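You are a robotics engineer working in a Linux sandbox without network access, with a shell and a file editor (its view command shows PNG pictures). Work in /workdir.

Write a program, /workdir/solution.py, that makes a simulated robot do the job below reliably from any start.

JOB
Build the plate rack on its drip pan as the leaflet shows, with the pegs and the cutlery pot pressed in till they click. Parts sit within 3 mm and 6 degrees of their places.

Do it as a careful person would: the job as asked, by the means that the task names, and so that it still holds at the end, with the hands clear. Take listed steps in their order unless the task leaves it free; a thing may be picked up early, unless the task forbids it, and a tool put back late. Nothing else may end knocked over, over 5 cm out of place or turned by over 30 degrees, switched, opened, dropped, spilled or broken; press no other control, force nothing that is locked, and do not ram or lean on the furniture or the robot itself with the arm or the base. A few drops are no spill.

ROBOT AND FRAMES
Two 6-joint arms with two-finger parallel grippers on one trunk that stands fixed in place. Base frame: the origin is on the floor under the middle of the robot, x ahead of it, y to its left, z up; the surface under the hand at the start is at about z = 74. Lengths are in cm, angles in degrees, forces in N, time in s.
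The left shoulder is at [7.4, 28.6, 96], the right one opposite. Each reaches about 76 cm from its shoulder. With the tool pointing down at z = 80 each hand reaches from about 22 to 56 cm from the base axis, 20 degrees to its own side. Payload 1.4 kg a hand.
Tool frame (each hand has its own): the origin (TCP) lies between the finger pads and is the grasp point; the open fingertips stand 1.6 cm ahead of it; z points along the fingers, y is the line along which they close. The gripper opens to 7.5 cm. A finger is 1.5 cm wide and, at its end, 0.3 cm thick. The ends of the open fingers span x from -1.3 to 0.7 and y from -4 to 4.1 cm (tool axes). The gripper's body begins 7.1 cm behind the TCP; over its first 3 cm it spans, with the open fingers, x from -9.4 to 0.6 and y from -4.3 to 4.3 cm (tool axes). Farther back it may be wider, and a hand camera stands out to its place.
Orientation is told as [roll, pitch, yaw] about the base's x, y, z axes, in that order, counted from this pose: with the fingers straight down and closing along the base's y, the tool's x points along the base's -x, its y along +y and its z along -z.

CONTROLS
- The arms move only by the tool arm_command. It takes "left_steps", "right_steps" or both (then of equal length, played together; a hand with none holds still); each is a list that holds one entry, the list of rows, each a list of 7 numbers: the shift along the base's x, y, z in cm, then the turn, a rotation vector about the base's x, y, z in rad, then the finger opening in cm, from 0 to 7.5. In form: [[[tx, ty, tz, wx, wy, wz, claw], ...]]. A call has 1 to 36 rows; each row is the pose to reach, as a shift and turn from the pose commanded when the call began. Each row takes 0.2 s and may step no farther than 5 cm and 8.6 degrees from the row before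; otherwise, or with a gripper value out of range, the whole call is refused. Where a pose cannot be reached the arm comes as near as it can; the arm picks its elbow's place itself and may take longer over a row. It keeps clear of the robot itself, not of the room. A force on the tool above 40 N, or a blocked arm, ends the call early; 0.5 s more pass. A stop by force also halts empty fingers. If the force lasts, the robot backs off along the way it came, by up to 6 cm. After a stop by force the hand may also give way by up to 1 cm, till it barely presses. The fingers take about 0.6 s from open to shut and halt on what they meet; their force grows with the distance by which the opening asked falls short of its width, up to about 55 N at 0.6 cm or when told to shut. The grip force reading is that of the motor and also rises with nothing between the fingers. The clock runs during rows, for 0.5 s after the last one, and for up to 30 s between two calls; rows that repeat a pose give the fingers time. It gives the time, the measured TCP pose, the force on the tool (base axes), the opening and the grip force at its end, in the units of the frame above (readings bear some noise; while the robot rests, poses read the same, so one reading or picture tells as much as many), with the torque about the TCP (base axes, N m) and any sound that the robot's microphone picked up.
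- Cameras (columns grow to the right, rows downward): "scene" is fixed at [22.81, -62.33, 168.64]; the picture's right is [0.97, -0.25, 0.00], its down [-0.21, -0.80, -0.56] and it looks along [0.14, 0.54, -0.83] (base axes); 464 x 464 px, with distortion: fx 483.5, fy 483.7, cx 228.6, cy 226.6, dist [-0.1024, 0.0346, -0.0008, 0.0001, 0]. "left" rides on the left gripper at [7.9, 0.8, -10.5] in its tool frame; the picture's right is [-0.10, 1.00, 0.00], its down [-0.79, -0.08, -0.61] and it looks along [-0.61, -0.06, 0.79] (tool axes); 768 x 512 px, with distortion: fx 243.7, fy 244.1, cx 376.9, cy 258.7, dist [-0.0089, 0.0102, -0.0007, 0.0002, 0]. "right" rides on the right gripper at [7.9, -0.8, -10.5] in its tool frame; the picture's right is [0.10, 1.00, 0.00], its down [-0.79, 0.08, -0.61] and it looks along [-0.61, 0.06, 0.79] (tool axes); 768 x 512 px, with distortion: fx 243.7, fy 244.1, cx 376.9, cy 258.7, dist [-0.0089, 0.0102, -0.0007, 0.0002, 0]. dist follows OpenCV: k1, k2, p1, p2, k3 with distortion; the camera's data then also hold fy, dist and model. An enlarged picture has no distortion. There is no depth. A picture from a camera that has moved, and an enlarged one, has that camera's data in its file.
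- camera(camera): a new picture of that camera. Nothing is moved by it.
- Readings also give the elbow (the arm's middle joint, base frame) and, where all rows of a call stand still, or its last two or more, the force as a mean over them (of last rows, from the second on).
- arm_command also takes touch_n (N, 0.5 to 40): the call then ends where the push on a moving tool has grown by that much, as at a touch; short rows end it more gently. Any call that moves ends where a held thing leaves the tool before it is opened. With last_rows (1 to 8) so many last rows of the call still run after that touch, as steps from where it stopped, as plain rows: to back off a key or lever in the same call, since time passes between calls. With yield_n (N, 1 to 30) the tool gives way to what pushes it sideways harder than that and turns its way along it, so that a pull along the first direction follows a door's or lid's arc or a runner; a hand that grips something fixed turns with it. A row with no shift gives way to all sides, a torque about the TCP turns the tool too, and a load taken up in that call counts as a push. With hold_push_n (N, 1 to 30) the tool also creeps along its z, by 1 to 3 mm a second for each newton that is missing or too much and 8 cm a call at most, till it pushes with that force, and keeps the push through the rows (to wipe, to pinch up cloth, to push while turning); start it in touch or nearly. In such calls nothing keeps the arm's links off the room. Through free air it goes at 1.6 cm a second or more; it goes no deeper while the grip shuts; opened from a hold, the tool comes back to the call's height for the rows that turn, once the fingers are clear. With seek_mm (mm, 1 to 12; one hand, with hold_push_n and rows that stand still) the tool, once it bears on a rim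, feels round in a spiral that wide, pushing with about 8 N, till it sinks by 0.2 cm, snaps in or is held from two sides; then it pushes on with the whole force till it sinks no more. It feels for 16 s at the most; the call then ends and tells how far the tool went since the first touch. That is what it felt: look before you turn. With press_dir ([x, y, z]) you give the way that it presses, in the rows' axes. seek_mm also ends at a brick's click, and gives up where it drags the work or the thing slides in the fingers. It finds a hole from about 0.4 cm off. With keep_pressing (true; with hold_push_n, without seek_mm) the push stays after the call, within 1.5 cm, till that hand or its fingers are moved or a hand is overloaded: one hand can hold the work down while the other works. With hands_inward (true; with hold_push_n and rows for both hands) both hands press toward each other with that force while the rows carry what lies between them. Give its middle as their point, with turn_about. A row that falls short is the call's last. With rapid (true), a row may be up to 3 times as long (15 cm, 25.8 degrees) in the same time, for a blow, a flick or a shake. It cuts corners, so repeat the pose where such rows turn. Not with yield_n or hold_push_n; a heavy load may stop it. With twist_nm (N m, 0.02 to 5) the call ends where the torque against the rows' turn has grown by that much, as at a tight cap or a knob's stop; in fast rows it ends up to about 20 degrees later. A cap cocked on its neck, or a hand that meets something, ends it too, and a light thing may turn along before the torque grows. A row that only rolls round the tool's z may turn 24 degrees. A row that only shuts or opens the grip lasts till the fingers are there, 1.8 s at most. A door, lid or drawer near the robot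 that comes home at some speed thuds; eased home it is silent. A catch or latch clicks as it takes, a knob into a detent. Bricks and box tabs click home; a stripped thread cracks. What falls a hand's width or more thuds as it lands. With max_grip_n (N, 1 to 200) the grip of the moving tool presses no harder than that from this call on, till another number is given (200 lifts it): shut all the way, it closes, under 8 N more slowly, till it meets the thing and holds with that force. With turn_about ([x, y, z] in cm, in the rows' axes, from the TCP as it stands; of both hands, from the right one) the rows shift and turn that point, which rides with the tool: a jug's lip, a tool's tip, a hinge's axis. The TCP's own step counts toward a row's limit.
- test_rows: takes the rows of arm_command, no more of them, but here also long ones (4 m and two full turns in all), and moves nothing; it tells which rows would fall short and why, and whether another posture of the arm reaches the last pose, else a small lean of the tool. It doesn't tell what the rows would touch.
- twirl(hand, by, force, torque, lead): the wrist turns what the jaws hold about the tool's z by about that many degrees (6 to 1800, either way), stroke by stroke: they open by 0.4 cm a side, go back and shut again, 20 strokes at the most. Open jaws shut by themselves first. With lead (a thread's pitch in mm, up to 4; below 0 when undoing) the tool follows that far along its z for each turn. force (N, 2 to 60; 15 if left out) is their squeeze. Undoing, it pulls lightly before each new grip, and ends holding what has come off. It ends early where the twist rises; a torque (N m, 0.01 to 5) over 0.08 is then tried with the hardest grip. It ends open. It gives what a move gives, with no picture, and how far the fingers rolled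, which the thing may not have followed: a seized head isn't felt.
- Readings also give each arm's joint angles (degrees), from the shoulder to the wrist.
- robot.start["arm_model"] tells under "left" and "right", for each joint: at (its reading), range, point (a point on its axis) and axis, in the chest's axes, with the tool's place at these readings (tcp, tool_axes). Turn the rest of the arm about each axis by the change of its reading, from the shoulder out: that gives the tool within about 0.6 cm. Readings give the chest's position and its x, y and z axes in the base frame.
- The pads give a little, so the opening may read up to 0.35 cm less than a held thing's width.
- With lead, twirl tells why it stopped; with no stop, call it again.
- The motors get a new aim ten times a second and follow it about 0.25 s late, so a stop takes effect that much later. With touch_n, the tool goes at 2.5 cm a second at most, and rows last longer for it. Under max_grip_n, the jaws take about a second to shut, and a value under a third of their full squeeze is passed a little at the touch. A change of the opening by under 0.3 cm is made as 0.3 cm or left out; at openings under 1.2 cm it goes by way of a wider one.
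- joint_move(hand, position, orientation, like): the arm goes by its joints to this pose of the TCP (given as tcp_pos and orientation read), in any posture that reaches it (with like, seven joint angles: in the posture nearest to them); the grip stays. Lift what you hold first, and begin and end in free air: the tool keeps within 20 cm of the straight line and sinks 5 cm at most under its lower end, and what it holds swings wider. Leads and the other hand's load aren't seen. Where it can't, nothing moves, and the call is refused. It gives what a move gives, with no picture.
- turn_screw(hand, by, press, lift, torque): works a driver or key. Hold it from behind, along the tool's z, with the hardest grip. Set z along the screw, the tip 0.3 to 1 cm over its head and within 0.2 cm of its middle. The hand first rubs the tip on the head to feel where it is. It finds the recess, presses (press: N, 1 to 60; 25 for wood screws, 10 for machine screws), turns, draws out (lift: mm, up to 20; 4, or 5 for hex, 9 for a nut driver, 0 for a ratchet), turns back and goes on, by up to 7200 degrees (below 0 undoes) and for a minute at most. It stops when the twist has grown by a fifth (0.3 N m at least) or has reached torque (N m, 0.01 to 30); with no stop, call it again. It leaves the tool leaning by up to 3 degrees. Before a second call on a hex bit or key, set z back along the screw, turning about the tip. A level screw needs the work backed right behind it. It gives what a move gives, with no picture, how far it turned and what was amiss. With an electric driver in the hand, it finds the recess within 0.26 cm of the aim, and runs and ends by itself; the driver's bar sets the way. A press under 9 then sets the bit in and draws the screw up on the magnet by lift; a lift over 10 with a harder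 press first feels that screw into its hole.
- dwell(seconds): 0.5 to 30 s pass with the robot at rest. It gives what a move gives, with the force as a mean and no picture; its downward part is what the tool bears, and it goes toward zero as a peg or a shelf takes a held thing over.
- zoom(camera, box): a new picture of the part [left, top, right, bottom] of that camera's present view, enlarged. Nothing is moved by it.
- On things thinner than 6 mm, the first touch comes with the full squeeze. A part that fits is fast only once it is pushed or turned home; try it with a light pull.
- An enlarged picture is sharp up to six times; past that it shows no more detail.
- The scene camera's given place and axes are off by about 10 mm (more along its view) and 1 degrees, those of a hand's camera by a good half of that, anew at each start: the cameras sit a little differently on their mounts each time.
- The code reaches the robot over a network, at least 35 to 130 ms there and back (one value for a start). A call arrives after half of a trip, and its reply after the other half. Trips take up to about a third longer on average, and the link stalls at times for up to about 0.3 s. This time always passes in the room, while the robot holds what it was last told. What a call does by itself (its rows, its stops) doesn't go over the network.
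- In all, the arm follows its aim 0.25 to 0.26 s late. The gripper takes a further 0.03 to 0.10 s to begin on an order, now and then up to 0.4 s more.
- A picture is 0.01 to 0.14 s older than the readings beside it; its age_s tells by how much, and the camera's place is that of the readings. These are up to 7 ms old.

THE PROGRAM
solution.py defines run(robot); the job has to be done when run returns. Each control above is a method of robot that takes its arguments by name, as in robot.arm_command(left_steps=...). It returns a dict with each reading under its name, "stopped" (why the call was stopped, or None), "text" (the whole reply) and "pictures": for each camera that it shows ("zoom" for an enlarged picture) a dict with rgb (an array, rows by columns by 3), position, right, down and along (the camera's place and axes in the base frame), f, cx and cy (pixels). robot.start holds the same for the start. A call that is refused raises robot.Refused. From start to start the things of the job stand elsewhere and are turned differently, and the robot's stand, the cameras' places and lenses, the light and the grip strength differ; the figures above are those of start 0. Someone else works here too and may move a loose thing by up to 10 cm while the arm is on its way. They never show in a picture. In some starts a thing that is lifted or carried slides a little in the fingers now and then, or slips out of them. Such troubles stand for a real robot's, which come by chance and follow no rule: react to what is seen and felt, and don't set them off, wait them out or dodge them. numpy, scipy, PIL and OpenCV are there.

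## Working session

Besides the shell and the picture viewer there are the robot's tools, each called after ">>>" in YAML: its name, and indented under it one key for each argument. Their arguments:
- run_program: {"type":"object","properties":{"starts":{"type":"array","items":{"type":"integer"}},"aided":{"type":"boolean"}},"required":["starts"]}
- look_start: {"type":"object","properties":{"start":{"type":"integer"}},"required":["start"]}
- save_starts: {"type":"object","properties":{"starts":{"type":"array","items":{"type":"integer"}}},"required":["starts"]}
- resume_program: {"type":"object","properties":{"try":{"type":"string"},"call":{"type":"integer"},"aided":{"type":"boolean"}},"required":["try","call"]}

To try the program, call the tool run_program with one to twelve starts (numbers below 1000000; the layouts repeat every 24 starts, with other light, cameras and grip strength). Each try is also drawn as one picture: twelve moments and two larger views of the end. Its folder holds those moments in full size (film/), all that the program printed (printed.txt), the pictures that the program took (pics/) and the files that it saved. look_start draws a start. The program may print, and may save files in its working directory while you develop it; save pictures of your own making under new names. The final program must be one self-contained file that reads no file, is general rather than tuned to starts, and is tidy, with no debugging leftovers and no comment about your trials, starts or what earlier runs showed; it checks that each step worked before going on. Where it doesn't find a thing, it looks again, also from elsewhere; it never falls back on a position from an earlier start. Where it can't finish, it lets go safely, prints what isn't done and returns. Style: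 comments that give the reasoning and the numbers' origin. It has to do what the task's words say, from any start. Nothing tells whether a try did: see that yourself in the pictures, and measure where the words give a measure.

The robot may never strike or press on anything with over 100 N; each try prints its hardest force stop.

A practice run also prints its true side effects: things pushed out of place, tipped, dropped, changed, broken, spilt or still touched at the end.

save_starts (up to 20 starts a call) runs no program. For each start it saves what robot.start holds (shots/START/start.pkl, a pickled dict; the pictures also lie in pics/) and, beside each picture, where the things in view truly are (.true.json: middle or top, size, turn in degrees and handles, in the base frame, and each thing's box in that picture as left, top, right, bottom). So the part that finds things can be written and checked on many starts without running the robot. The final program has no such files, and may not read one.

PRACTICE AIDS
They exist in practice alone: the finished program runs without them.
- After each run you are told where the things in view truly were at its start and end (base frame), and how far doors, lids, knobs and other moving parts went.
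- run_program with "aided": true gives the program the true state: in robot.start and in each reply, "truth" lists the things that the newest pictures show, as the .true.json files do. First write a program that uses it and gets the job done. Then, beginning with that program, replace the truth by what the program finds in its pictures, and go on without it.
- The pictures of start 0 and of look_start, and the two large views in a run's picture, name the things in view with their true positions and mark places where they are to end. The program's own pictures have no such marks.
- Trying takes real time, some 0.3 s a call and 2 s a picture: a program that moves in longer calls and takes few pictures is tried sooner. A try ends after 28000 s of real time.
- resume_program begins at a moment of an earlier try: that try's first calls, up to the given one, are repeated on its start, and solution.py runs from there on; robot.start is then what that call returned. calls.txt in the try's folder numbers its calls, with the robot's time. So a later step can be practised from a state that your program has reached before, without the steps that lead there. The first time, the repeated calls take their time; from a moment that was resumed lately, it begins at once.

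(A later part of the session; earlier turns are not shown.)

```bash
cd /workdir && cat src/f_*.py src/g_*.py
```

```text
# ---------------------------------------------------------------------------------------------
# One arm: its errors, its moves and its camera
# ---------------------------------------------------------------------------------------------

# The true pose differs from the read one by: joint offsets; a wobble of the joints that changes
# as they move; sag under weight; a step of the arm's base; and a step of the camera's mount.
# The priors are the task's figures, shared out as fits to pictures of the kit share them out.
OFFSETS, WOBBLE, SAG, BASE, MOUNT = slice(0, 6), slice(6, 12), slice(12, 19), slice(19, 25), slice(25, 31)
WOBBLE_SPREAD = np.radians([0.12, 0.1, 0.1, 0.15, 0.15, 0.15])
PLAY = math.radians(0.14)  # the first joint's wobble is its backlash, this much to either side
ARM_PRIOR = block_diag(np.diag(np.radians([0.8, 0.8, 0.8, 1.8, 2.2, 2.8]) ** 2), np.diag(WOBBLE_SPREAD ** 2),
                       np.diag(np.radians([0.1, 0.15, 0.4, 0.8, 0.2, 0.2, 0.2]) ** 2),
                       spread(0.5, (0.8, 1.0, 0)), spread(0.6, 0.6))
FULL_OPEN = 7.5
# The joints are springs: N m per rad that they trail their aim, from the readings under a push.
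STIFFNESS = np.degrees([2.0, 6.2, 7.0, 0.23, 0.18, 0.1])
# Parts of the camera's picture to enlarge. They leave out most of the black gripper, which
# would make the camera overexpose the rest.
WIDE, CLOSE = [84, 0, 684, 400], [168, 0, 600, 288]


class Failed(Exception):
    """A step did not work out; the job looks again and tries anew."""


class Missing(Failed):
    def __init__(self, things):
        super().__init__("the " + " and the ".join(thing.kind for thing in things) + " did not show where expected")
        self.things = things


class Arm:
    def __init__(self, robot, side, world):
        self.robot, self.side, self.world = robot, side, world
        self.linkage = Linkage(robot.start["arm_model"][side], np.array(robot.start["chest position"]))
        self.errors, self.slot, self.q = np.zeros(len(ARM_PRIOR)), None, np.zeros(6)
        self.load = np.zeros(6)  # N m on the joints from what the hand pushes on
        world.enter(self, ARM_PRIOR)
        self.take(robot.start)
        self.given_mount = inv(self.read) @ camera_pose(robot.start["pictures"][side])
        self.aim = self.read     # what the present command would read in free air, on average
        self.opening, self.clicks = FULL_OPEN, 0

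    # -- From readings to true poses and back

    def sag_slopes(self, q):
        """Joint turns per sag number: four joints flex with their load, three lie on one side of their play."""
        torque = (self.linkage.weight_torques(q) + self.load)[..., None] * np.eye(6)
        return np.concatenate([torque[..., 1:5], np.tanh(torque[..., 3:] / 0.1)], -1)

    def joint_errors(self, q):
        return self.errors[OFFSETS] + self.errors[WOBBLE] + self.sag_slopes(q) @ self.errors[SAG]

    def amend(self, step):
        self.errors = self.errors + step
        self.stance = nudged(pose(self.linkage.base), self.errors[BASE]) @ pose(-self.linkage.base)
        self.true_q = self.q + self.joint_errors(self.q)
        self.tool = self.stance @ self.linkage.chain(self.true_q)[0]

    @property
    def mount(self):
        return nudged(self.given_mount, self.errors[MOUNT])

    @property
    def eye(self):
        return self.tool @ self.mount

    @property
    def pose(self):
        return self.tool

    @property
    def shape(self):
        return Balls(hand_balls(self.width))

    def tool_slopes(self):
        jacobian, out = self.linkage.jacobian(self.true_q), np.zeros((6, len(self.errors)))
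        out[:, OFFSETS] = out[:, WOBBLE] = jacobian
        out[:, SAG], out[:, BASE] = jacobian @ self.sag_slopes(self.q), carried(self.tool[:3, 3] - self.linkage.base)
        return out

    def mount_slopes(self):
        out = np.zeros((6, len(self.errors)))
        out[:, MOUNT] = in_axes(self.tool)
        return out

    def joints_for(self, tools):
        """The joint readings at which the tool truly has these poses."""
        q = self.linkage.joints(inv(self.stance) @ tools)
        return q - self.joint_errors(q - self.errors[OFFSETS])

    def tools_at(self, q):
        return self.stance @ self.linkage.chain(q + self.joint_errors(q))[0]

    def rewobble(self, keep, fresh, mean):
        slot, step = self.slot[WOBBLE], np.zeros(len(self.errors))
        self.world.remap(slot, self.world.wide(slot, keep * np.eye(6)), np.diag(fresh ** 2))
        step[WOBBLE] = mean - self.errors[WOBBLE]
        self.amend(step)

    def unsettle(self, keep, size=1.0):
        """Part of the wobble is drawn anew, `size` times as wide as in free air."""
        self.rewobble(keep, math.sqrt(1 - keep ** 2) * size * WOBBLE_SPREAD, keep * self.errors[WOBBLE])

    def take(self, reply):
        orientation = Rotation.from_euler("xyz", reply[self.side + "_orientation"], degrees=True).as_matrix()
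        self.read = pose(reply[self.side + "_tcp_pos"], orientation @ FINGERS_DOWN)
        self.width = reply[self.side + "_grip_width"]
        self.force = np.array(reply.get(self.side + "_mean force") or reply[self.side + "_ft_force"], float)
        turned, self.q = self.linkage.joints(self.read) - self.q, self.linkage.joints(self.read)
        # The wobble is mostly new after the joints have turned by 20 degrees.
        keep = np.full(6, 0.93 * math.exp(-norm(turned) / 0.35))
        fresh, mean = np.sqrt(1 - keep ** 2) * WOBBLE_SPREAD, keep * self.errors[WOBBLE]
        # No weight loads the first joint, so in a slow turn its link stays put till the motor has crossed the play.
        left = self.errors[WOBBLE][0] - turned[0]
        keep[0], fresh[0], mean[0] = (0, WOBBLE_SPREAD[0], 0) if abs(turned[0]) > 12 * PLAY else (
            0.95 if abs(left) < PLAY else 0.3, 0.3 * PLAY, np.clip(left, -PLAY, PLAY))
        self.rewobble(keep, fresh, mean)

    # -- Moves

    def send(self, steps, opening=None, free=True):
        """Play steps from the commanded pose. Each move lands about 0.6 mm off by chance and keeps about
        half of the last one's miss, so a reading in free air counts for 0.6 in what the aim is taken to be."""
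        self.opening = float(np.clip(self.opening if opening is None else opening, 0, FULL_OPEN))
        rows = [[*map(float, step), self.opening] for step in steps]
        reply = self.robot.arm_command(**{self.side + "_steps": [rows]})
        self.take(reply)
        self.aim = nudged(self.aim, steps[-1])
        self.aim = nudged(self.aim, gap(self.read, self.aim) * (1 if reply["stopped"] else 0.6 * free))
        self.clicks += any("heard" in line and ("snap" in line or "click" in line) for line in reply["text"].splitlines())
        if reply["stopped"]:
            raise Failed(f"the {self.side} arm stopped: {reply['stopped']}")

    def follow(self, legs, pace=3.5):
        """Go along legs of joint readings at up to `pace` cm a row. The arm lags a quarter of a
        second and would cut corners, so each leg starts and ends slowly."""
        poses = []
        for leg in legs:
            tools = self.linkage.chain(leg)[0]
            steps = np.array([gap(b, a) for a, b in zip(tools, tools[1:])])
            run = np.r_[0, np.cumsum(np.maximum(norm(steps[:, :3]) / pace, norm(steps[:, 3:]) / 0.125))]
            speeds = np.minimum(1, np.arange(1, math.ceil(run[-1]) + 3) * 0.4)
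            at = np.cumsum(np.minimum(speeds, speeds[::-1]))
            poses.extend(self.linkage.chain(np.array([np.interp(at * run[-1] / at[-1], run, q) for q in leg.T]).T)[0])
        start = self.aim
        for first in range(0, len(poses), 36):
            self.send([gap(tool, start) for tool in poses[first:first + 36]], free=first + 36 >= len(poses))
            start = poses[first:first + 36][-1]

    def line(self, tool, pace=2.0):
        """Move the tool straight toward a true pose, as far as the joints allow. Tells whether they allow all of it."""
        step = gap(tool, self.tool)
        leg = self.joints_for(np.array([nudged(self.tool, step * part) for part in np.linspace(0, 1, 12)]))
        slack = self.linkage.slack(leg)
        count = np.cumprod(slack >= min(0.5, slack[0])).sum()
        if count > 1:
            self.follow([leg[:count]], pace)
        return count == len(leg)

    def steer(self, tool, free=True):
        """A short, slow step to a true pose, and a rest. The first joint's motor takes up its play where the
        link has to turn, and else waits in the middle of it. The aim allows for the springs' giving way to the load."""
        q = self.joints_for(tool)
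        q[0] += self.errors[WOBBLE][0] + np.clip(3 * (q[0] - self.q[0]), -PLAY, PLAY)
        step = gap(self.linkage.chain(q - self.load / STIFFNESS)[0], self.aim)
        count = min(35, 2 + int(max(norm(step[:3]) / 0.5, norm(step[3:]) / 0.05)))
        self.send([step * part for part in [*np.linspace(0, 1, count + 1)[1:], 1]], free=free)

    def settle(self, tool, within):
        """Bring the tool's point to within so many cm of its place, or as near as two steps get."""
        for _ in range(2):
            if norm(gap(tool, self.tool)[:3]) > within:
                self.steer(tool)

    def push(self, tool, force, through):
        """Hold the tool at its true pose against an upward force on the line through a point."""
        _, points, axes = self.linkage.chain(self.q)
        self.load = (np.cross(through - points, force * UP) * axes).sum(-1) / 100
        self.steer(tool, free=False)

    def grip(self, opening):
        self.send([np.zeros(6)], opening, free=False)

    # -- The camera

    def picture(self, box):
        picture = next(iter(self.robot.zoom(camera=self.side, box=box)["pictures"].values()))
        self.q = self.linkage.joints(camera_pose(picture) @ inv(self.given_mount))  # finer than the readings
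        self.amend(0)
        view = View(picture, self.eye)
        view.arm, view.q = self, self.q
        return view


# ---------------------------------------------------------------------------------------------
# Keeping clear
# ---------------------------------------------------------------------------------------------

FAR = 4.0         # cm of clearance beyond which more makes no difference
LINK = 4.0        # radius of the wrist's motors and the forearm
CRUISE = 8.0      # cm over the table: above anything that may lie there unnoticed


def link_points(linkage, tools):
    """For each tool pose, points in the wrist's motors and the forearm."""
    _, joint, axis = linkage.chain(linkage.joints(tools))
    return np.stack([joint[:, 4] + 7 * axis[:, 4], joint[:, 3], 0.8 * joint[:, 3] + 0.2 * joint[:, 2]], 1)


def arm_solid(arm, tool, opening):
    """An arm as something for the other one to keep clear of, with the pose of that solid."""
    links = apply(inv(tool), link_points(arm.linkage, tool[None])[0])
    return Balls(np.r_[hand_balls(opening), np.c_[links, [LINK] * len(links)]]), tool


def riding(tools, balls):
    """The middles of balls that ride with the tool, for each tool pose."""
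    return balls[:, :3] @ np.swapaxes(tools[..., :3, :3], -1, -2) + tools[..., None, :3, 3]


class Room:
    """A snapshot of what there is to run into: the table, and solids with their poses."""

    def __init__(self, solids):
        self.solids = [(solid, inv(frame)) for solid, frame in solids]

    def distance(self, points):
        flat = points.reshape(-1, 3)
        out = flat[:, 2] - TABLE_Z
        for solid, back in self.solids:
            local = apply(back, flat)
            near = np.flatnonzero(((local > solid.low - FAR - LINK) & (local < solid.high + FAR + LINK)).all(1))
            out[near] = np.minimum(out[near], solid.distance(local[near]))
        return out.reshape(points.shape[:-1])

    def clearance(self, arm, tools, balls):
        """For each tool pose: how near the balls or the arm's links come to anything."""
        links = self.distance(link_points(arm.linkage, tools)).min(1) - LINK
        return np.minimum(np.minimum(FAR, links), (self.distance(riding(tools, balls)) - balls[:, 3]).min(1))

    def route(self, arm, goal, balls):
        """Legs of joint readings from where the arm is to the goal: the shortest way, over a few
        poses above and inward of both ends, that gains clearance and height as it leaves the ends."""
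        def heights(tools):
            return (riding(tools, balls)[..., 2] - balls[:, 3]).min(1) - TABLE_Z

        ends = np.array([arm.tool, goal])
        vias = [ends]
        for end in [*ends, nudged(arm.tool, gap(goal, arm.tool) / 2)]:
            inward = unit((arm.linkage.base - end[:3, 3]) * [1, 1, 0])
            vias.append([pose(up * UP + back * inward) @ end for up in (2, 4, 8, 13, 19) for back in (0, 3, 7, 14)])
        vias.append([tool_pose(arm.linkage.base + yawed(way) @ [32, 0, 6], way, 25) for way in (-50, -25, 0, 25, 50)])
        tools = np.concatenate(vias)
        q, free = arm.joints_for(tools), self.clearance(arm, tools, balls)
        usable = (arm.linkage.slack(q) > 2) & (free > min(2.0, free[:2].min()) - 0.15)
        usable[:2] = True
        q, tools = q[usable], tools[usable]
        cost = cdist(tools[:, :3, 3], tools[:, :3, 3]) + 12 * cdist(q, q) + 6
        checked = {}
        while True:
            lengths, before = dijkstra(cost, indices=0, return_predecessors=True)
            hops, node = [], 1
            while node:
                hops, node = [(before[node], node)] + hops, before[node]
            for a, b in hops:
                if (a, b) not in checked:
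                    leg = np.linspace(q[a], q[b], int(cost[a, b] / 1.5))
                    along = arm.tools_at(leg)
                    away, clear = cdist(along[:, :3, 3], ends[:, :3, 3]), self.clearance(arm, along, balls)
                    lack = max((np.minimum(2.0, (free[:2] + 0.25 * away).min(1)) - clear).max(),
                               0.2 * (np.minimum(CRUISE, (heights(ends) + 0.5 * away).min(1)) - heights(along)).max())
                    checked[a, b] = leg, clear.min() > min(0.5, free[:2].min() - 0.3)
                    # A way that lacks some of the margin is a last resort, and one that touches is none.
                    if lack > 0.15 or not checked[a, b][1]:
                        cost[a, b] += 300 * lack + (0 if checked[a, b][1] else 1e5)
                        break
            else:
                if not all(checked[hop][1] for hop in hops):
                    raise Failed(f"the {arm.side} arm finds no free way")
                return [checked[hop][0] for hop in hops]
```

```bash
cd /workdir && cat src/h_*.py src/i_*.py
```

```text
# ---------------------------------------------------------------------------------------------
# Ways to hold the parts, and to pass them from hand to hand
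# ---------------------------------------------------------------------------------------------

LIFT, BACK = 3.0, 7.0  # cm that a part rises to come free, and that the empty hand comes from along its fingers
HAND_OVER = 3.0        # what passing a part costs, in the units of the other costs


class Handling:
    """How a kind of part is held: the least and the most that the fingers span on it, how much
    wider they open, the turns about its z that leave it looking the same, and the grasps. Each
    grasp is the tool's pose in the part's frame, with a cost for carrying and one for fitting."""

    def __init__(self, widths, spare, spins, grasps):
        self.widths, self.opening = widths, min(FULL_OPEN, max(widths) + spare)
        self.spins = np.array([pose(rotation=yawed(spin)) for spin in spins])
        self.grasps, self.carrying, self.fitting = (np.array(column) for column in zip(*grasps))

    def fills(self, width):
        """Whether the fingers may be holding such a part; the pads give by up to 0.35 cm."""
        return min(self.widths) - 0.5 < width < max(self.widths) + 0.3

    def fits(self, grasp):
        """Whether the fingers come from far enough above the part to fit it."""
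        return grasp[2, 2] < -0.3


def bar_grasps(reach):
    """Across the bar, with the fingertips' lowest corner 5 mm above its underside."""
    return [(tool_pose([x, 0, 0.5 + 1.6 * math.cos(tilt) + 0.6 * abs(math.sin(tilt))], heading, lean),
             0.02 * abs(lean - 10) + 0.012 * x * x, 0.01 * abs(lean - 10) + 0.05 * abs(x))
            for heading in (0, 180) for x in np.linspace(-reach, reach, 9) for lean in (-25, -12, 0, 10, 20, 30, 40, 48)
            for tilt in [math.radians(lean)]]


def pin_grasps():
    """A foot that lies across the way of the arm, and too far off for a steep hand, by its middle pin."""
    return [(tool_pose([0, 0, FOOT[2] + 0.7], heading, lean) @ pose((-0.3, 0, -1.2)), 2.0 + 0.02 * lean, 1.0)
            for heading in (50, 70, 90, 110, 130) for lean in (25, 35, 45)]


def upright_grasps(heights, leans):
    """From above. At a lean of 11 degrees the softest joint, the wrist's pitch, stands right over the push."""
    return [(tool_pose([0, 0, z], 0, lean), 0.15 * k, 0.02 * abs(lean - 15) + 0.0006 * (lean - 15) ** 2)
            for k, z in enumerate(heights) for lean in leans]


def side_grasps(heights, radius):
    """For a part that lies, with the fingertips 2.5 mm above what it lies on or higher. They don't
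    serve to press it home, so the other hand has to take it over."""
    return [(pose([0, 0, z], turn([0, side * math.pi / 2, 0]))
             @ tool_pose([0, 0, max(0, 0.25 - radius + 1.6 * math.cos(tilt) + 0.6 * abs(math.sin(tilt)))], 0, lean),
             0.3 + 0.02 * abs(lean - 10), np.inf)
            for z in heights for side in (-1, 1) for lean in (-15, 0, 15, 30, 42) for tilt in [math.radians(lean)]]


ROUND = range(0, 360, 10)
LEANS = (-12, 0, 15, 25, 33, 40, 46, 52, 57, 62)
HANDLING = {
    "foot": Handling([2 * PIN_RADIUS, FOOT[1]], 1.8, (0, 180), bar_grasps(8) + pin_grasps()),
    "plain rail": Handling([RAIL[1]], 1.8, (0, 180), bar_grasps(12)),
    "green rail": Handling([RAIL[1]], 1.8, (0,), bar_grasps(12)),
    "long peg": Handling([2 * PEG_RADIUS], 1.9, ROUND, upright_grasps((7.5, 9.2), LEANS) + side_grasps((2, 5, 9), PEG_RADIUS)),
    "short peg": Handling([2 * PEG_RADIUS, 2 * CAP_RADIUS], 1.7, ROUND,
                          upright_grasps([PEG_HEIGHT["short peg"] - CAP_HEIGHT / 2], LEANS) + side_grasps((1.2, 5.8), PEG_RADIUS)),
    "pot": Handling([2 * POT_RADIUS], 1.7, ROUND, upright_grasps((6.6, 7.6), LEANS[:7]) + side_grasps((2.2, 4, 6.5), POT_RADIUS)),
}


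def backed(tools, distance):
    return tools @ pose(-distance * UP)


def strain(arm, tools, margin=1.0):
    """A cost for nearness to the joints' limits and for a bent wrist; inf where out of reach."""
    q = arm.joints_for(tools)
    slack = arm.linkage.slack(q)
    return np.where(slack > 4 * margin, 6 / np.maximum(slack, 3) + 0.3 * norm(q[..., 4:]), np.inf)


def tightness(clearance):
    return np.where(clearance > 0.2, 0.3 / np.maximum(clearance, 0.2), np.inf)


def stances(arm, room, kind, frame, grasps, margin=1.0):
    """For each grasp of a part that rests at this pose: the cost of its best spin, and that spin.
    Plans keep the full margins, so that a grasp that turns out a little off still serves."""
    how = HANDLING[kind]
    tools = frame @ how.spins @ grasps[:, None]
    passed = np.array([tools, raised(tools, LIFT / 2), raised(tools, LIFT), backed(tools, BACK / 2), backed(tools, BACK)])
    # The fingers must point down and close about level.
    cost, within = np.full(tools.shape[:2], np.inf), (tools[..., 2, 2] < -0.3) & (abs(tools[..., 2, 1]) < 0.4)
    cost[within] = strain(arm, passed[:, within], margin).max(0) + 3 * abs(tools[within][:, 2, 1])
    within = np.isfinite(cost)
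    if within.any():
        free = room.clearance(arm, passed[:, within].reshape(-1, 4, 4), hand_balls(how.opening))
        cost[within] += tightness(free.reshape(len(passed), -1).min(0) + 0.6 * (1 - margin))
    return cost.min(1), how.spins[cost.argmin(1)]


def meeting_poses(arm):
    """Tool poses high over the middle of the table, in which an arm can offer a part."""
    side = math.copysign(1, arm.linkage.base[1])
    tools = np.array([tool_pose([x, 4 * side, z], -side * heading, lean) @ pose(rotation=yawed(roll))
                      for x, z in ((31, 100), (38, 102)) for heading in (20, 55, 90) for lean in (15, 40, 65, 90)
                      for roll in (-90, -45, 0, 45, 90)])
    cost = np.maximum(strain(arm, tools), strain(arm, backed(tools, BACK)))
    return tools[cost < 1.2], cost[cost < 1.2]


def takeovers(giver, taker, kind, grasp):
    """The giver holds a part by this grasp. For each meeting pose, and each grasp and spin of the
    taker: the cost of taking it over there. Also returns the meeting poses."""
    how = HANDLING[kind]
    theirs, (meetings, cost) = how.spins @ how.grasps[:, None], meeting_poses(giver)
    hand, free = hand_balls(how.opening), np.full(theirs.shape[:2], FAR)
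    hand = np.r_[hand, hand_balls(min(how.widths))[hand[:, 2] > -4]]
    for mine, other in ((0, 0), (0, 2), (2, 0), (0, BACK), (BACK, 0)):
        points = riding(inv(backed(grasp, mine)) @ backed(theirs[free > 0.5], other), hand)
        free[free > 0.5] = np.minimum(free[free > 0.5], (Balls(hand).distance(points.reshape(-1, 3)).reshape(-1, len(hand)) - hand[:, 3]).min(1))
    tools = (meetings @ inv(grasp))[:, None] @ theirs[free > 0.5]
    out = np.full((len(meetings), *free.shape), np.inf)
    out[:, free > 0.5] = (np.maximum(strain(taker, tools), strain(taker, backed(tools, BACK))) + cost[:, None]
                          + 2 * tightness(free[free > 0.5] - 0.29) + HAND_OVER)
    return out + how.carrying[:, None], meetings


# ---------------------------------------------------------------------------------------------
# Finding a thing whose place is unknown
# ---------------------------------------------------------------------------------------------

TABLE_LOW, TABLE_HIGH = np.array([8, -70]), np.array([82, 86])  # all that the arms can get at
PLAN_LEVEL, PLAN_SCALE = TABLE_Z + 1.8, 8  # plans are drawn for the height of a rail, at 8 pixels a cm
ON_SOMETHING = TABLE_Z + 0.4               # midway between the table and a board
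CONVINCING = 0.40                          # things rate 0.55 to 0.8 where they are, and under 0.4 elsewhere


class Look:
    """What a kind of thing is sought by: its resting pose and how unsure that is (in its own axes),
    the outline that shows from above at one height, and the turns that this outline cannot tell."""

    def __init__(self, rest, cov, rows, turns=(0,), sweep=180, least=0.3):
        self.rest, self.cov, self.rows, self.turns, self.sweep, self.least = rest, cov, rows, turns, sweep, least


def top_rows(kind, z):
    rows = SHAPES[kind].outline(np.array([0, 0, 1000.0]))
    return rows[(abs(rows[:, 2] - z) < 0.01) & (abs(rows[:, 5]) < 0.1)]


def lying(radius, length):
    """A round part on its side, with its axis along x."""
    return pose((-length / 2, 0, ON_SOMETHING + radius), turn([0, math.pi / 2, 0]))


def peg_look(length):
    rows = [stroke([(0, side * PEG_RADIUS, 0), (0, side * PEG_RADIUS, length)], (0, side, 0)) for side in (-1, 1)]
    rows += [stroke([(0, -0.5, z), (0, 0.5, z)], (0, 0, z), spacing=0.2) for z in (-0.6, length)]
    return Look(lying(PEG_RADIUS, length), spread((1.5, 0.5, 0.8), (3, 6, 0.1)), np.vstack(rows), (0, 180))


FLAT = spread((0.6, 0.6, 0.02), (0.02, 0.02, 2))
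LOOKS = {
    "pan": Look(pose(TABLE_Z * UP), FLAT, top_rows("pan", PAN_RIM)),
    "stand": Look(pose(TABLE_Z * UP), FLAT, top_rows("stand", BOARD[2]), sweep=360),
    "foot": Look(pose(ON_SOMETHING * UP), spread(0.5, (10, 2, 2)), top_rows("foot", FOOT[2])),
    "plain rail": Look(pose(ON_SOMETHING * UP), spread(0.5, (6, 2, 2)), top_rows("plain rail", RAIL[2])),
    "green rail": Look(pose(ON_SOMETHING * UP), spread(0.5, (6, 2, 2)), top_rows("plain rail", RAIL[2]), (0, 180)),
    "pot": Look(lying(POT_RADIUS, POT_HEIGHT), spread((0.4, 0.8, 0.8), (12, 3, 0.1)), None, range(0, 360, 20), least=0.07),
    **{kind: peg_look(height) for kind, height in PEG_HEIGHT.items()},
}


def plan_of(view, things):
    """The view as from a camera in the same place that looks straight down, so that a flat outline
    looks alike wherever it lies. The known things are masked, except the flat ones that others lie on."""
    foot = view.eye[:2, 3]
    low, high = np.maximum(TABLE_LOW, foot.round() - 48), np.minimum(TABLE_HIGH, foot.round() + 48)
    x, y = np.meshgrid(np.arange(low[0], high[0], 1 / PLAN_SCALE), np.arange(high[1], low[1], -1 / PLAN_SCALE))
    pixels = view.project(np.dstack([x, y, 0 * x + PLAN_LEVEL]))
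    plan = View({"rgb": view.sample(pixels, view.rgb), "f": PLAN_SCALE * (view.eye[2, 3] - PLAN_LEVEL),
                 "cx": PLAN_SCALE * (foot[0] - low[0]), "cy": PLAN_SCALE * (high[1] - foot[1])},
                pose(view.eye[:3, 3], np.diag([1, -1, -1])))
    plan.faint, plan.covered = view.faint, np.uint8(~view.shows(pixels))
    corners = np.array(list(itertools.product((-1, 1), repeat=3)))
    for thing in things:
        for middle, half in zip(thing.shape.middles, thing.shape.halves):
            points = apply(thing.pose, middle + corners * (half + 0.15))
            if half[2] > 0.5 and points[:, 2].max() < view.eye[2, 3] - 3:
                cv2.fillConvexPoly(plan.covered, cv2.convexHull(plan.project(points).astype(np.int32)), 1)
    return plan


def outline_scores(look, plan, yaws):
    """How well the outline meets edges, for each yaw and every fourth pixel. What is masked gets
    the score of plain clutter, so that a thing is neither lost nor made up there."""
    maps, pad, clutter = plan.edge_maps(4), 25 * PLAN_SCALE // 2, 64
    height, width = maps.shape[1:]
    maps = np.pad(np.where(plan.covered[::2, ::2], np.uint8(clutter), maps), ((0, 0), (pad, pad), (pad, pad)),
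                  constant_values=clutter)
    rows = look.rows[::len(look.rows) // 110 + 1]
    scores = np.zeros((len(yaws), height // 2, width // 2), np.float32)
    for score, yaw in zip(scores, yaws):
        at, normal, _, _ = plan.lay_out(rows, pose((*plan.eye[:2, 3], 0), yawed(yaw)) @ look.rest)
        for layer, (x, y) in zip(edge_bins(normal), np.round((at - plan.centre) / 2).astype(int).clip(-pad, pad) + pad):
            score += maps[layer, y:y + height:2, x:x + width:2]
    return scores / (255 * len(rows))


def dot_scores(plan):
    """How thickly small dark dots lie, for every fourth pixel: the pot is known by its holes."""
    light = cv2.GaussianBlur(plan.lab[..., 0], (0, 0), 0.7)
    xx, yy, xy = (cv2.Sobel(light, -1, *order, scale=0.25) for order in ((2, 0), (0, 2), (1, 1)))
    hollow = np.maximum(0, (xx + yy) / 2 - np.hypot((xx - yy) / 2, xy)) ** 2 * (plan.covered == 0)
    return cv2.GaussianBlur(hollow / (hollow + 4), (0, 0), 1.5 * PLAN_SCALE)[None, ::4, ::4]


def sightings(look, plan, count):
    """The best few spots in the plan, as scores and poses on the floor."""
    yaws = np.arange(0, look.sweep, 3.0)
    scores = dot_scores(plan) if look.rows is None else outline_scores(look, plan, yaws)
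    level = apply(look.rest, (0, 0, 0) if look.rows is None else look.rows[0, :3])[2]
    peaks = np.argwhere(scores == ndimage.maximum_filter(scores, (7, 5, 5), mode="wrap"))
    return [(scores[k, y, x], pose((*plan.on_level((4 * x + 0.5, 4 * y + 0.5), level)[:2], 0), yawed(yaws[k])))
            for k, y, x in peaks[np.argsort(-scores[tuple(peaks.T)])[:count]]]


def replay(views):
    """Each view in turn, while its arm is thought of as being where it took it."""
    for view in views:
        arm, now = view.arm, view.arm.q
        arm.q = view.q
        arm.unsettle(0)
        view.eye = arm.eye
        yield view
        arm.q = now
        arm.unsettle(0)


def is_green(thing, view):
    """By the hue of its top: bare wood has 70 to 100 degrees in Lab, the green rail about 175."""
    pixels = view.project(apply(thing.frame, np.linspace((-13, 0.9, RAIL[2]), (13, 0.9, RAIL[2]), 40)))
    shown = view.shows(pixels)
    return shown.any() and yaw_of(np.median(view.sample(pixels[:, None], view.lab)[shown, 0, 1:], 0) @ yawed(45)[:2, :2]) % 360 > 90


def rating(world, thing, views):
    """Fit the thing in the first view and, if it shows there, in the rest. Tells how well its
    outline and its marks meet edges; a thing of which little shows rates lower."""
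    if not all([world.see(thing, view) for view in replay(views[:1])]):
        return 0
    if "rail" in thing.kind and is_green(thing, views[0]) != ("green" in thing.kind):
        return 0
    fits = [thing.last_fit]
    for view in replay(views[1:]):
        world.see(thing, view)
        fits += [thing.last_fit] if thing.last_fit else []
    others = Room([(other.shape, other.pose) for other in world.things if other is not thing])
    balls = thing.shape.balls()
    sunk = others.distance(apply(thing.frame, 0.6 * thing.shape.middles[:1]))[0] < -0.1
    if sunk or (others.distance(apply(thing.frame, balls[:, :3])) - balls[:, 3]).min() > BOARD[2] + 0.7:
        return 0  # nothing lies inside another thing, or floats higher than a board would hold it
    met, marked = np.concatenate([fit.met for fit in fits]), np.concatenate([fit.marked for fit in fits])
    marked = marked if marked.any() else ~marked
    return math.sqrt(met.sum() / (len(met) + 30) * met[marked].sum() / (marked.sum() + 10))


def candidates(world, look, views):
    """Distinct spots, the likeliest first, each with the view that showed it and the three nearest others."""
    seen = [(score, spot, view) for view in replay(views) for score, spot in sightings(look, plan_of(view, world.things), 5)]
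    taken = []
    for score, spot, view in sorted(seen, key=lambda sighting: -sighting[0]):
        if score > look.least and sum(norm(spot[:2, 3] - other[:2, 3]) < 2.5 and abs(spot[:2, 0] @ other[:2, 1]) < 0.12 for other in taken) < 2:
            taken.append(spot)
            middle = spot[:3, 3] + PLAN_LEVEL * UP
            others = [other for other in views if other is not view and other.shows(other.project(middle), 20)]
            yield spot, [view] + sorted(others, key=lambda other: norm(other.eye[:3, 3] - middle))[:3]


def find(world, thing, views):
    """Enter the thing where the views show its kind best; tells whether they do show it."""
    look, before, best = LOOKS[thing.kind], world.state(), (CONVINCING, None, views)
    for count, (spot, order) in enumerate(itertools.islice(candidates(world, look, views), 12), 1):
        for yaw in look.turns:
            thing.frame = frame = spot @ pose(rotation=yawed(yaw)) @ look.rest
            world.enter(thing, in_axes(frame) @ look.cov @ in_axes(frame).T + spread((0.5, 0.5, 0), 0))
            value = rating(world, thing, order)
            if value > best[0]:
                best = (value, world.state(), order)
            world.revert(before)
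        if best[1] and count * len(look.turns) >= 6:
            break
    world.revert(best[1] or before)
    for view in replay([view for view in views if view not in best[2]]):
        world.see(thing, view)
    return best[1] is not None
```

```bash
cd /workdir && cat src/j_*.py
```

```text
# ---------------------------------------------------------------------------------------------
# The two arms at the table: looking, travelling, taking and passing things
# ---------------------------------------------------------------------------------------------

LEAFLET = Shape(plain=[((-30, 5, 16), (54, 10, 34))])  # with room for its spread, in a frame that leans back
LEAFLET_AT = pose((0, 20, 0), turn([-0.38, 0, 0]))     # from the peg stand
CHEST = Shape(plain=[((0, 0, 84.5), (28, 90, 11))])
# Moves that may have gone unseen: of a part between the pads (tool axes), and of one that lies about.
# A thing that was moved farther than that counts as missing and is sought anew.
SLIDE = spread((0.6, 0.05, 0.6), (0.5, 5, 0.5))
NUDGE = spread((0.4, 0.4, 0.05), (0.3, 0.3, 2))
# Poses, in a thing's own frame, at which it looks much the same: a hole or a pin farther on, or end for end.
BY_HOLES = [pose((x, 0, 0)) for x in (-9.75, -4.75, 4.75, 9.75)]
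LOOKALIKES = {"foot": [pose((x, 0, 0)) for x in PIN_X[::2]], "plain rail": BY_HOLES,
              "green rail": BY_HOLES + [pose(rotation=yawed(180))], "pot": [pose(POT_HEIGHT * UP, turn([math.pi, 0, 0]))],
              "pan": BY_HOLES[1:3] + [pose((0, y, 0)) for y in PIN_X[::2]]}
# Places to look from, mirrored for the two arms: degrees inward about the shoulder, radius, height,
# lean, and degrees that the camera glances inward. Each spot of the table shows from two or more.
STATIONS = [(35, 27, 100, 12, 0), (45, 30, 93, 20, -30), (40, 35, 101, 25, 20), (35, 24, 97, -12, 0), (15, 35, 101, 25, -25),
            (5, 27, 100, 12, 0), (-10, 22, 97, -12, 0), (-15, 35, 101, 25, 25), (-40, 35, 101, 25, 0), (-45, 24, 97, -5, 0)]


def between_pads(thing, cov):
    """A covariance in the axes of the tool that holds the thing, put into the thing's own."""
    return in_axes(thing.frame).T @ cov @ in_axes(thing.frame)


def framing(thing):
    return WIDE if thing.kind == "foot" or "rail" in thing.kind else CLOSE


class Bench:
    def __init__(self, robot):
        self.world = World()
        self.arms = [Arm(robot, side, self.world) for side in ("left", "right")]
        self.pan, self.stand = Thing("pan"), Thing("stand")
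        self.kit = [self.pan, self.stand] + [Thing(kind) for kind in ("green rail", "plain rail", "plain rail", "foot", "foot", "pot")]
        self.view, self.surveys = None, 0

    def other(self, arm):
        return self.arms[arm is self.arms[0]]

    def held(self, arm):
        return next((thing for thing in self.world.things if thing.holder is arm), None)

    def room(self, *solids, without=None):
        """All that stands on the table, and any further solids."""
        solids += tuple((thing.shape, thing.frame) for thing in self.world.things if not thing.holder and thing is not without)
        leaflet = [(LEAFLET, self.stand.frame @ LEAFLET_AT)] if self.stand.frame is not None else []
        return Room([*solids, *leaflet, (CHEST, pose())])

    def surroundings(self, arm):
        """The room with the other arm in it, and the balls of this hand and its load."""
        other, load, balls = self.other(arm), self.held(arm), hand_balls(max(arm.width, arm.opening))
        if load:
            own = load.shape.balls()
            balls = np.r_[balls, np.c_[apply(load.frame, own[:, :3]), own[:, 3]]]
        return self.room(arm_solid(other, other.tool, other.width)), balls

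    def travel(self, arm, goal, pace=3.5):
        room, balls = self.surroundings(arm)
        arm.follow(room.route(arm, goal, balls), pace)

    def first_free(self, arm, tools, wanted):
        """The first of the tool poses that is in reach and has the wanted clearance, or None."""
        (room, balls), tools = self.surroundings(arm), np.array(tools)
        good = np.isfinite(strain(arm, tools)) & (room.clearance(arm, tools, balls) > wanted)
        return tools[good.argmax()] if good.any() else None

    def park(self, arm):
        way = math.copysign(55, arm.linkage.base[1])
        goal = tool_pose(arm.linkage.base + yawed(way) @ [27, 0, 3], way, 10)
        if norm(gap(goal, arm.tool)) > 6:
            self.travel(arm, goal)

    # -- Looking

    def look(self, arm, box, watched=(), fingers=False):
        """Take a picture and learn from all that shows in it; returns what did. The fixtures come
        first, as they tell where the camera is. The watched things may have been moved a little."""
        world, load, astray = self.world, self.held(arm), {thing: NUDGE for thing in watched}
        if load and not HANDLING[load.kind].fills(arm.width):
            raise Missing([load])
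        self.view = view = arm.picture(box)
        if fingers:
            world.see_fingers(view)
        view.cover_gripper(arm.mount, arm.width, 0.2)
        if load:
            world.loosen([load], spread(0.015, 0.1))
            astray[load] = between_pads(load, SLIDE)
        order, seen = [thing for thing in world.things if thing.holder in (None, arm)], []
        for thing in order:
            thing.last_fit = None
        # One part of the rack may show a single edge and be fitted to the wrong one, so first all count together.
        if self.pan in order and self.pan.riders:
            if world.see(self.pan, view, astray.pop(self.pan, None), self.pan.riders):
                seen.append(self.pan)
            else:
                order = [thing for thing in order if thing not in (self.pan, *self.pan.riders)]
        order.sort(key=lambda thing: (thing not in (self.pan, self.stand), thing is load))
        seen += [thing for thing in order if world.see(thing, view, astray.get(thing))]
        view.eye = arm.eye
        return seen

    def confirm(self, arm, box, *things):
        """Look, and if need be again with less trust in the arm, before giving up on the things' places."""
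        for box in (box, WIDE):
            seen = self.look(arm, box, things)
            if all(thing in seen for thing in things):
                return
            arm.unsettle(0.3, 3)
        raise Missing([thing for thing in things if thing not in seen])

    def rule_out_lookalikes(self, thing):
        if thing.kind in LOOKALIKES and self.world.swap_if_better(thing, self.view, LOOKALIKES[thing.kind]):
            raise Failed(f"the {thing.kind} lies otherwise than it seemed")

    def lose(self, thing):
        for member in (thing, *thing.riders):
            self.world.forget(member)
        thing.sought = False

    def survey(self):
        """Look at all of the table, each time from slightly other places. Returns the views,
        and gives up on the places of the things that mostly didn't show where they should."""
        views, verdicts, aside = [], {thing: [] for thing in self.world.things}, (0, 9, -9)[self.surveys % 3]
        for arm in self.arms:
            self.park(self.other(arm))
            inward = -math.copysign(1, arm.linkage.base[1])
            arm.opening = arm.opening if self.held(arm) else FULL_OPEN
            for count, (azimuth, radius, z, lean, glance) in enumerate(STATIONS):
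                x, y, _ = arm.linkage.base + yawed(inward * (azimuth + aside)) @ [radius + abs(aside) / 3, 0, 0]
                tool = self.first_free(arm, [tool_pose([x, y, z + up], inward * (azimuth + glance), lean) for up in (0, 4)], 2.5)
                if tool is not None:
                    self.travel(arm, tool)
                    seen = self.look(arm, WIDE, fingers=not self.surveys and count < 3)
                    views.append(self.view)
                    for thing in verdicts:
                        verdicts[thing] += [thing in seen] if thing.last_fit and not thing.holder else []
        self.surveys += 1
        for thing, shown in verdicts.items():
            if len(shown) > 2 and np.mean(shown) < 0.3 and thing not in self.pan.riders:
                self.lose(thing)
        return views

    # -- Taking and passing

    def close_on(self, arm, thing, grasp, lying=True):
        """From back along the fingers, go in by sight and shut them on the thing."""
        how = HANDLING[thing.kind]
        arm.opening = how.opening
        self.travel(arm, backed(thing.frame @ grasp, BACK))
        self.confirm(arm, WIDE, thing)
        if lying:
            self.rule_out_lookalikes(thing)
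        arm.settle(backed(thing.frame @ grasp, BACK), 0.4)
        if not arm.line(thing.frame @ grasp):
            raise Failed(f"the {thing.kind} is out of the {arm.side} arm's reach")
        self.confirm(arm, framing(thing), thing)
        arm.settle(thing.frame @ grasp, 0.17)
        arm.grip(0)
        if not how.fills(arm.width):
            raise Missing([thing])

    def take(self, arm, thing):
        """The thing now rides with the hand. The pads have centred it and squared it to themselves."""
        self.world.hand_over(thing, arm)
        self.world.loosen([thing], between_pads(thing, spread((0.08, 0.3, 0.08), (2, 0.7, 2))))

    def pick(self, arm, thing, grasp):
        self.park(self.other(arm))
        self.close_on(arm, thing, grasp)
        thing.origin = thing.frame
        self.take(arm, thing)
        arm.line(raised(arm.tool, LIFT))
        self.confirm(arm, framing(thing), thing)

    def pass_over(self, thing, meeting, grasp):
        giver, taker = thing.holder, self.other(thing.holder)
        self.travel(giver, meeting)
        self.confirm(giver, framing(thing), thing)
        self.world.hand_over(thing, None)
        try:
            self.close_on(taker, thing, grasp, lying=False)
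        except Failed:
            self.world.hand_over(thing, giver)
            raise
        self.take(taker, thing)
        giver.grip(HANDLING[thing.kind].opening)
        giver.line(backed(giver.tool, BACK))
        self.park(giver)
        self.confirm(taker, framing(thing), thing)

    def descend(self, thing, frame, reach):
        """Aim the held thing at a pose and then ever lower, by `reach` at most, till it is held up: till
        the arm trails by more than friction explains, or pushes. A harder push would bend the wrist."""
        arm, idle = thing.holder, thing.holder.force[2]
        for depth in np.arange(0, reach, 0.33):
            arm.steer(raised(frame, -depth) @ inv(thing.frame), free=False)
            if thing.pose[2, 3] > frame[2, 3] - depth + 0.45 or arm.force[2] > idle + 7:
                break
        arm.unsettle(0.5, 2)

    def let_go(self, thing):
        arm = thing.holder
        self.world.hand_over(thing, None)
        self.world.loosen([thing], spread(0.12, 1))
        arm.grip(HANDLING[thing.kind].opening)
        arm.unsettle(0, 1.5)
        arm.line(backed(arm.tool, BACK))

    def set_down(self, thing):
        """Put a held thing back where it was taken from, or else on the nearest free spot."""
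        arm, balls = thing.holder, thing.shape.balls()
        lowest = (apply(thing.pose, balls[:, :3])[:, 2] - balls[:, 3]).min()
        spots = [pose((x, y, TABLE_Z - lowest)) @ thing.pose
                 for x, y in sorted(itertools.product(range(-20, 21, 4), repeat=2), key=norm)]
        tools = raised(np.r_[thing.origin @ HANDLING[thing.kind].spins, spots], LIFT) @ inv(thing.frame)
        tool = self.first_free(arm, tools, 1.0)
        if tool is None:
            raise Failed(f"there is no room to set the {thing.kind} down")
        rest = raised(tool, -LIFT) @ thing.frame
        self.travel(arm, tool)
        self.look(arm, framing(thing))
        self.descend(thing, raised(rest, 1.8), 3)
        self.let_go(thing)

    def onward(self, giver, kind, grasp, finish, again):
        """The best way to pass a part to the other hand, and if need be and `again` back once more,
        given each arm's cost to finish with each grasp: its cost, meeting pose and the taker's grasp."""
        how, taker = HANDLING[kind], self.other(giver)
        cost, meetings = takeovers(giver, taker, kind, grasp)
        least, rest = cost.min((0, 2)), finish[taker].copy()
        if again and np.isinf(least + rest).all():
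            for k in np.argsort(least)[:min(8, np.isfinite(least).sum())]:
                rest[k] = self.onward(taker, kind, how.grasps[k], finish, False)[0]
        cost += rest[:, None]
        for m, k, s in zip(*np.unravel_index(np.argsort(cost, None)[:min(30, np.isfinite(cost).sum())], cost.shape)):
            frame, theirs = meetings[m] @ inv(grasp), how.spins[s] @ how.grasps[k]
            tools = np.array([frame @ theirs, backed(frame @ theirs, BACK), meetings[m], backed(meetings[m], BACK)])
            room, hand = self.room(arm_solid(giver, meetings[m], how.opening)), hand_balls(how.opening)
            if (room.clearance(taker, tools[:2], hand).min() > 0.3 and self.room().clearance(giver, tools[2:], hand).min() > 2
                    and self.room().distance(np.r_[riding(tools[0], hand), apply(frame, SHAPES[kind].balls()[:, :3])]).min() > 4):
                return cost[m, k, s], meetings[m], theirs
        return np.inf, None, None
```

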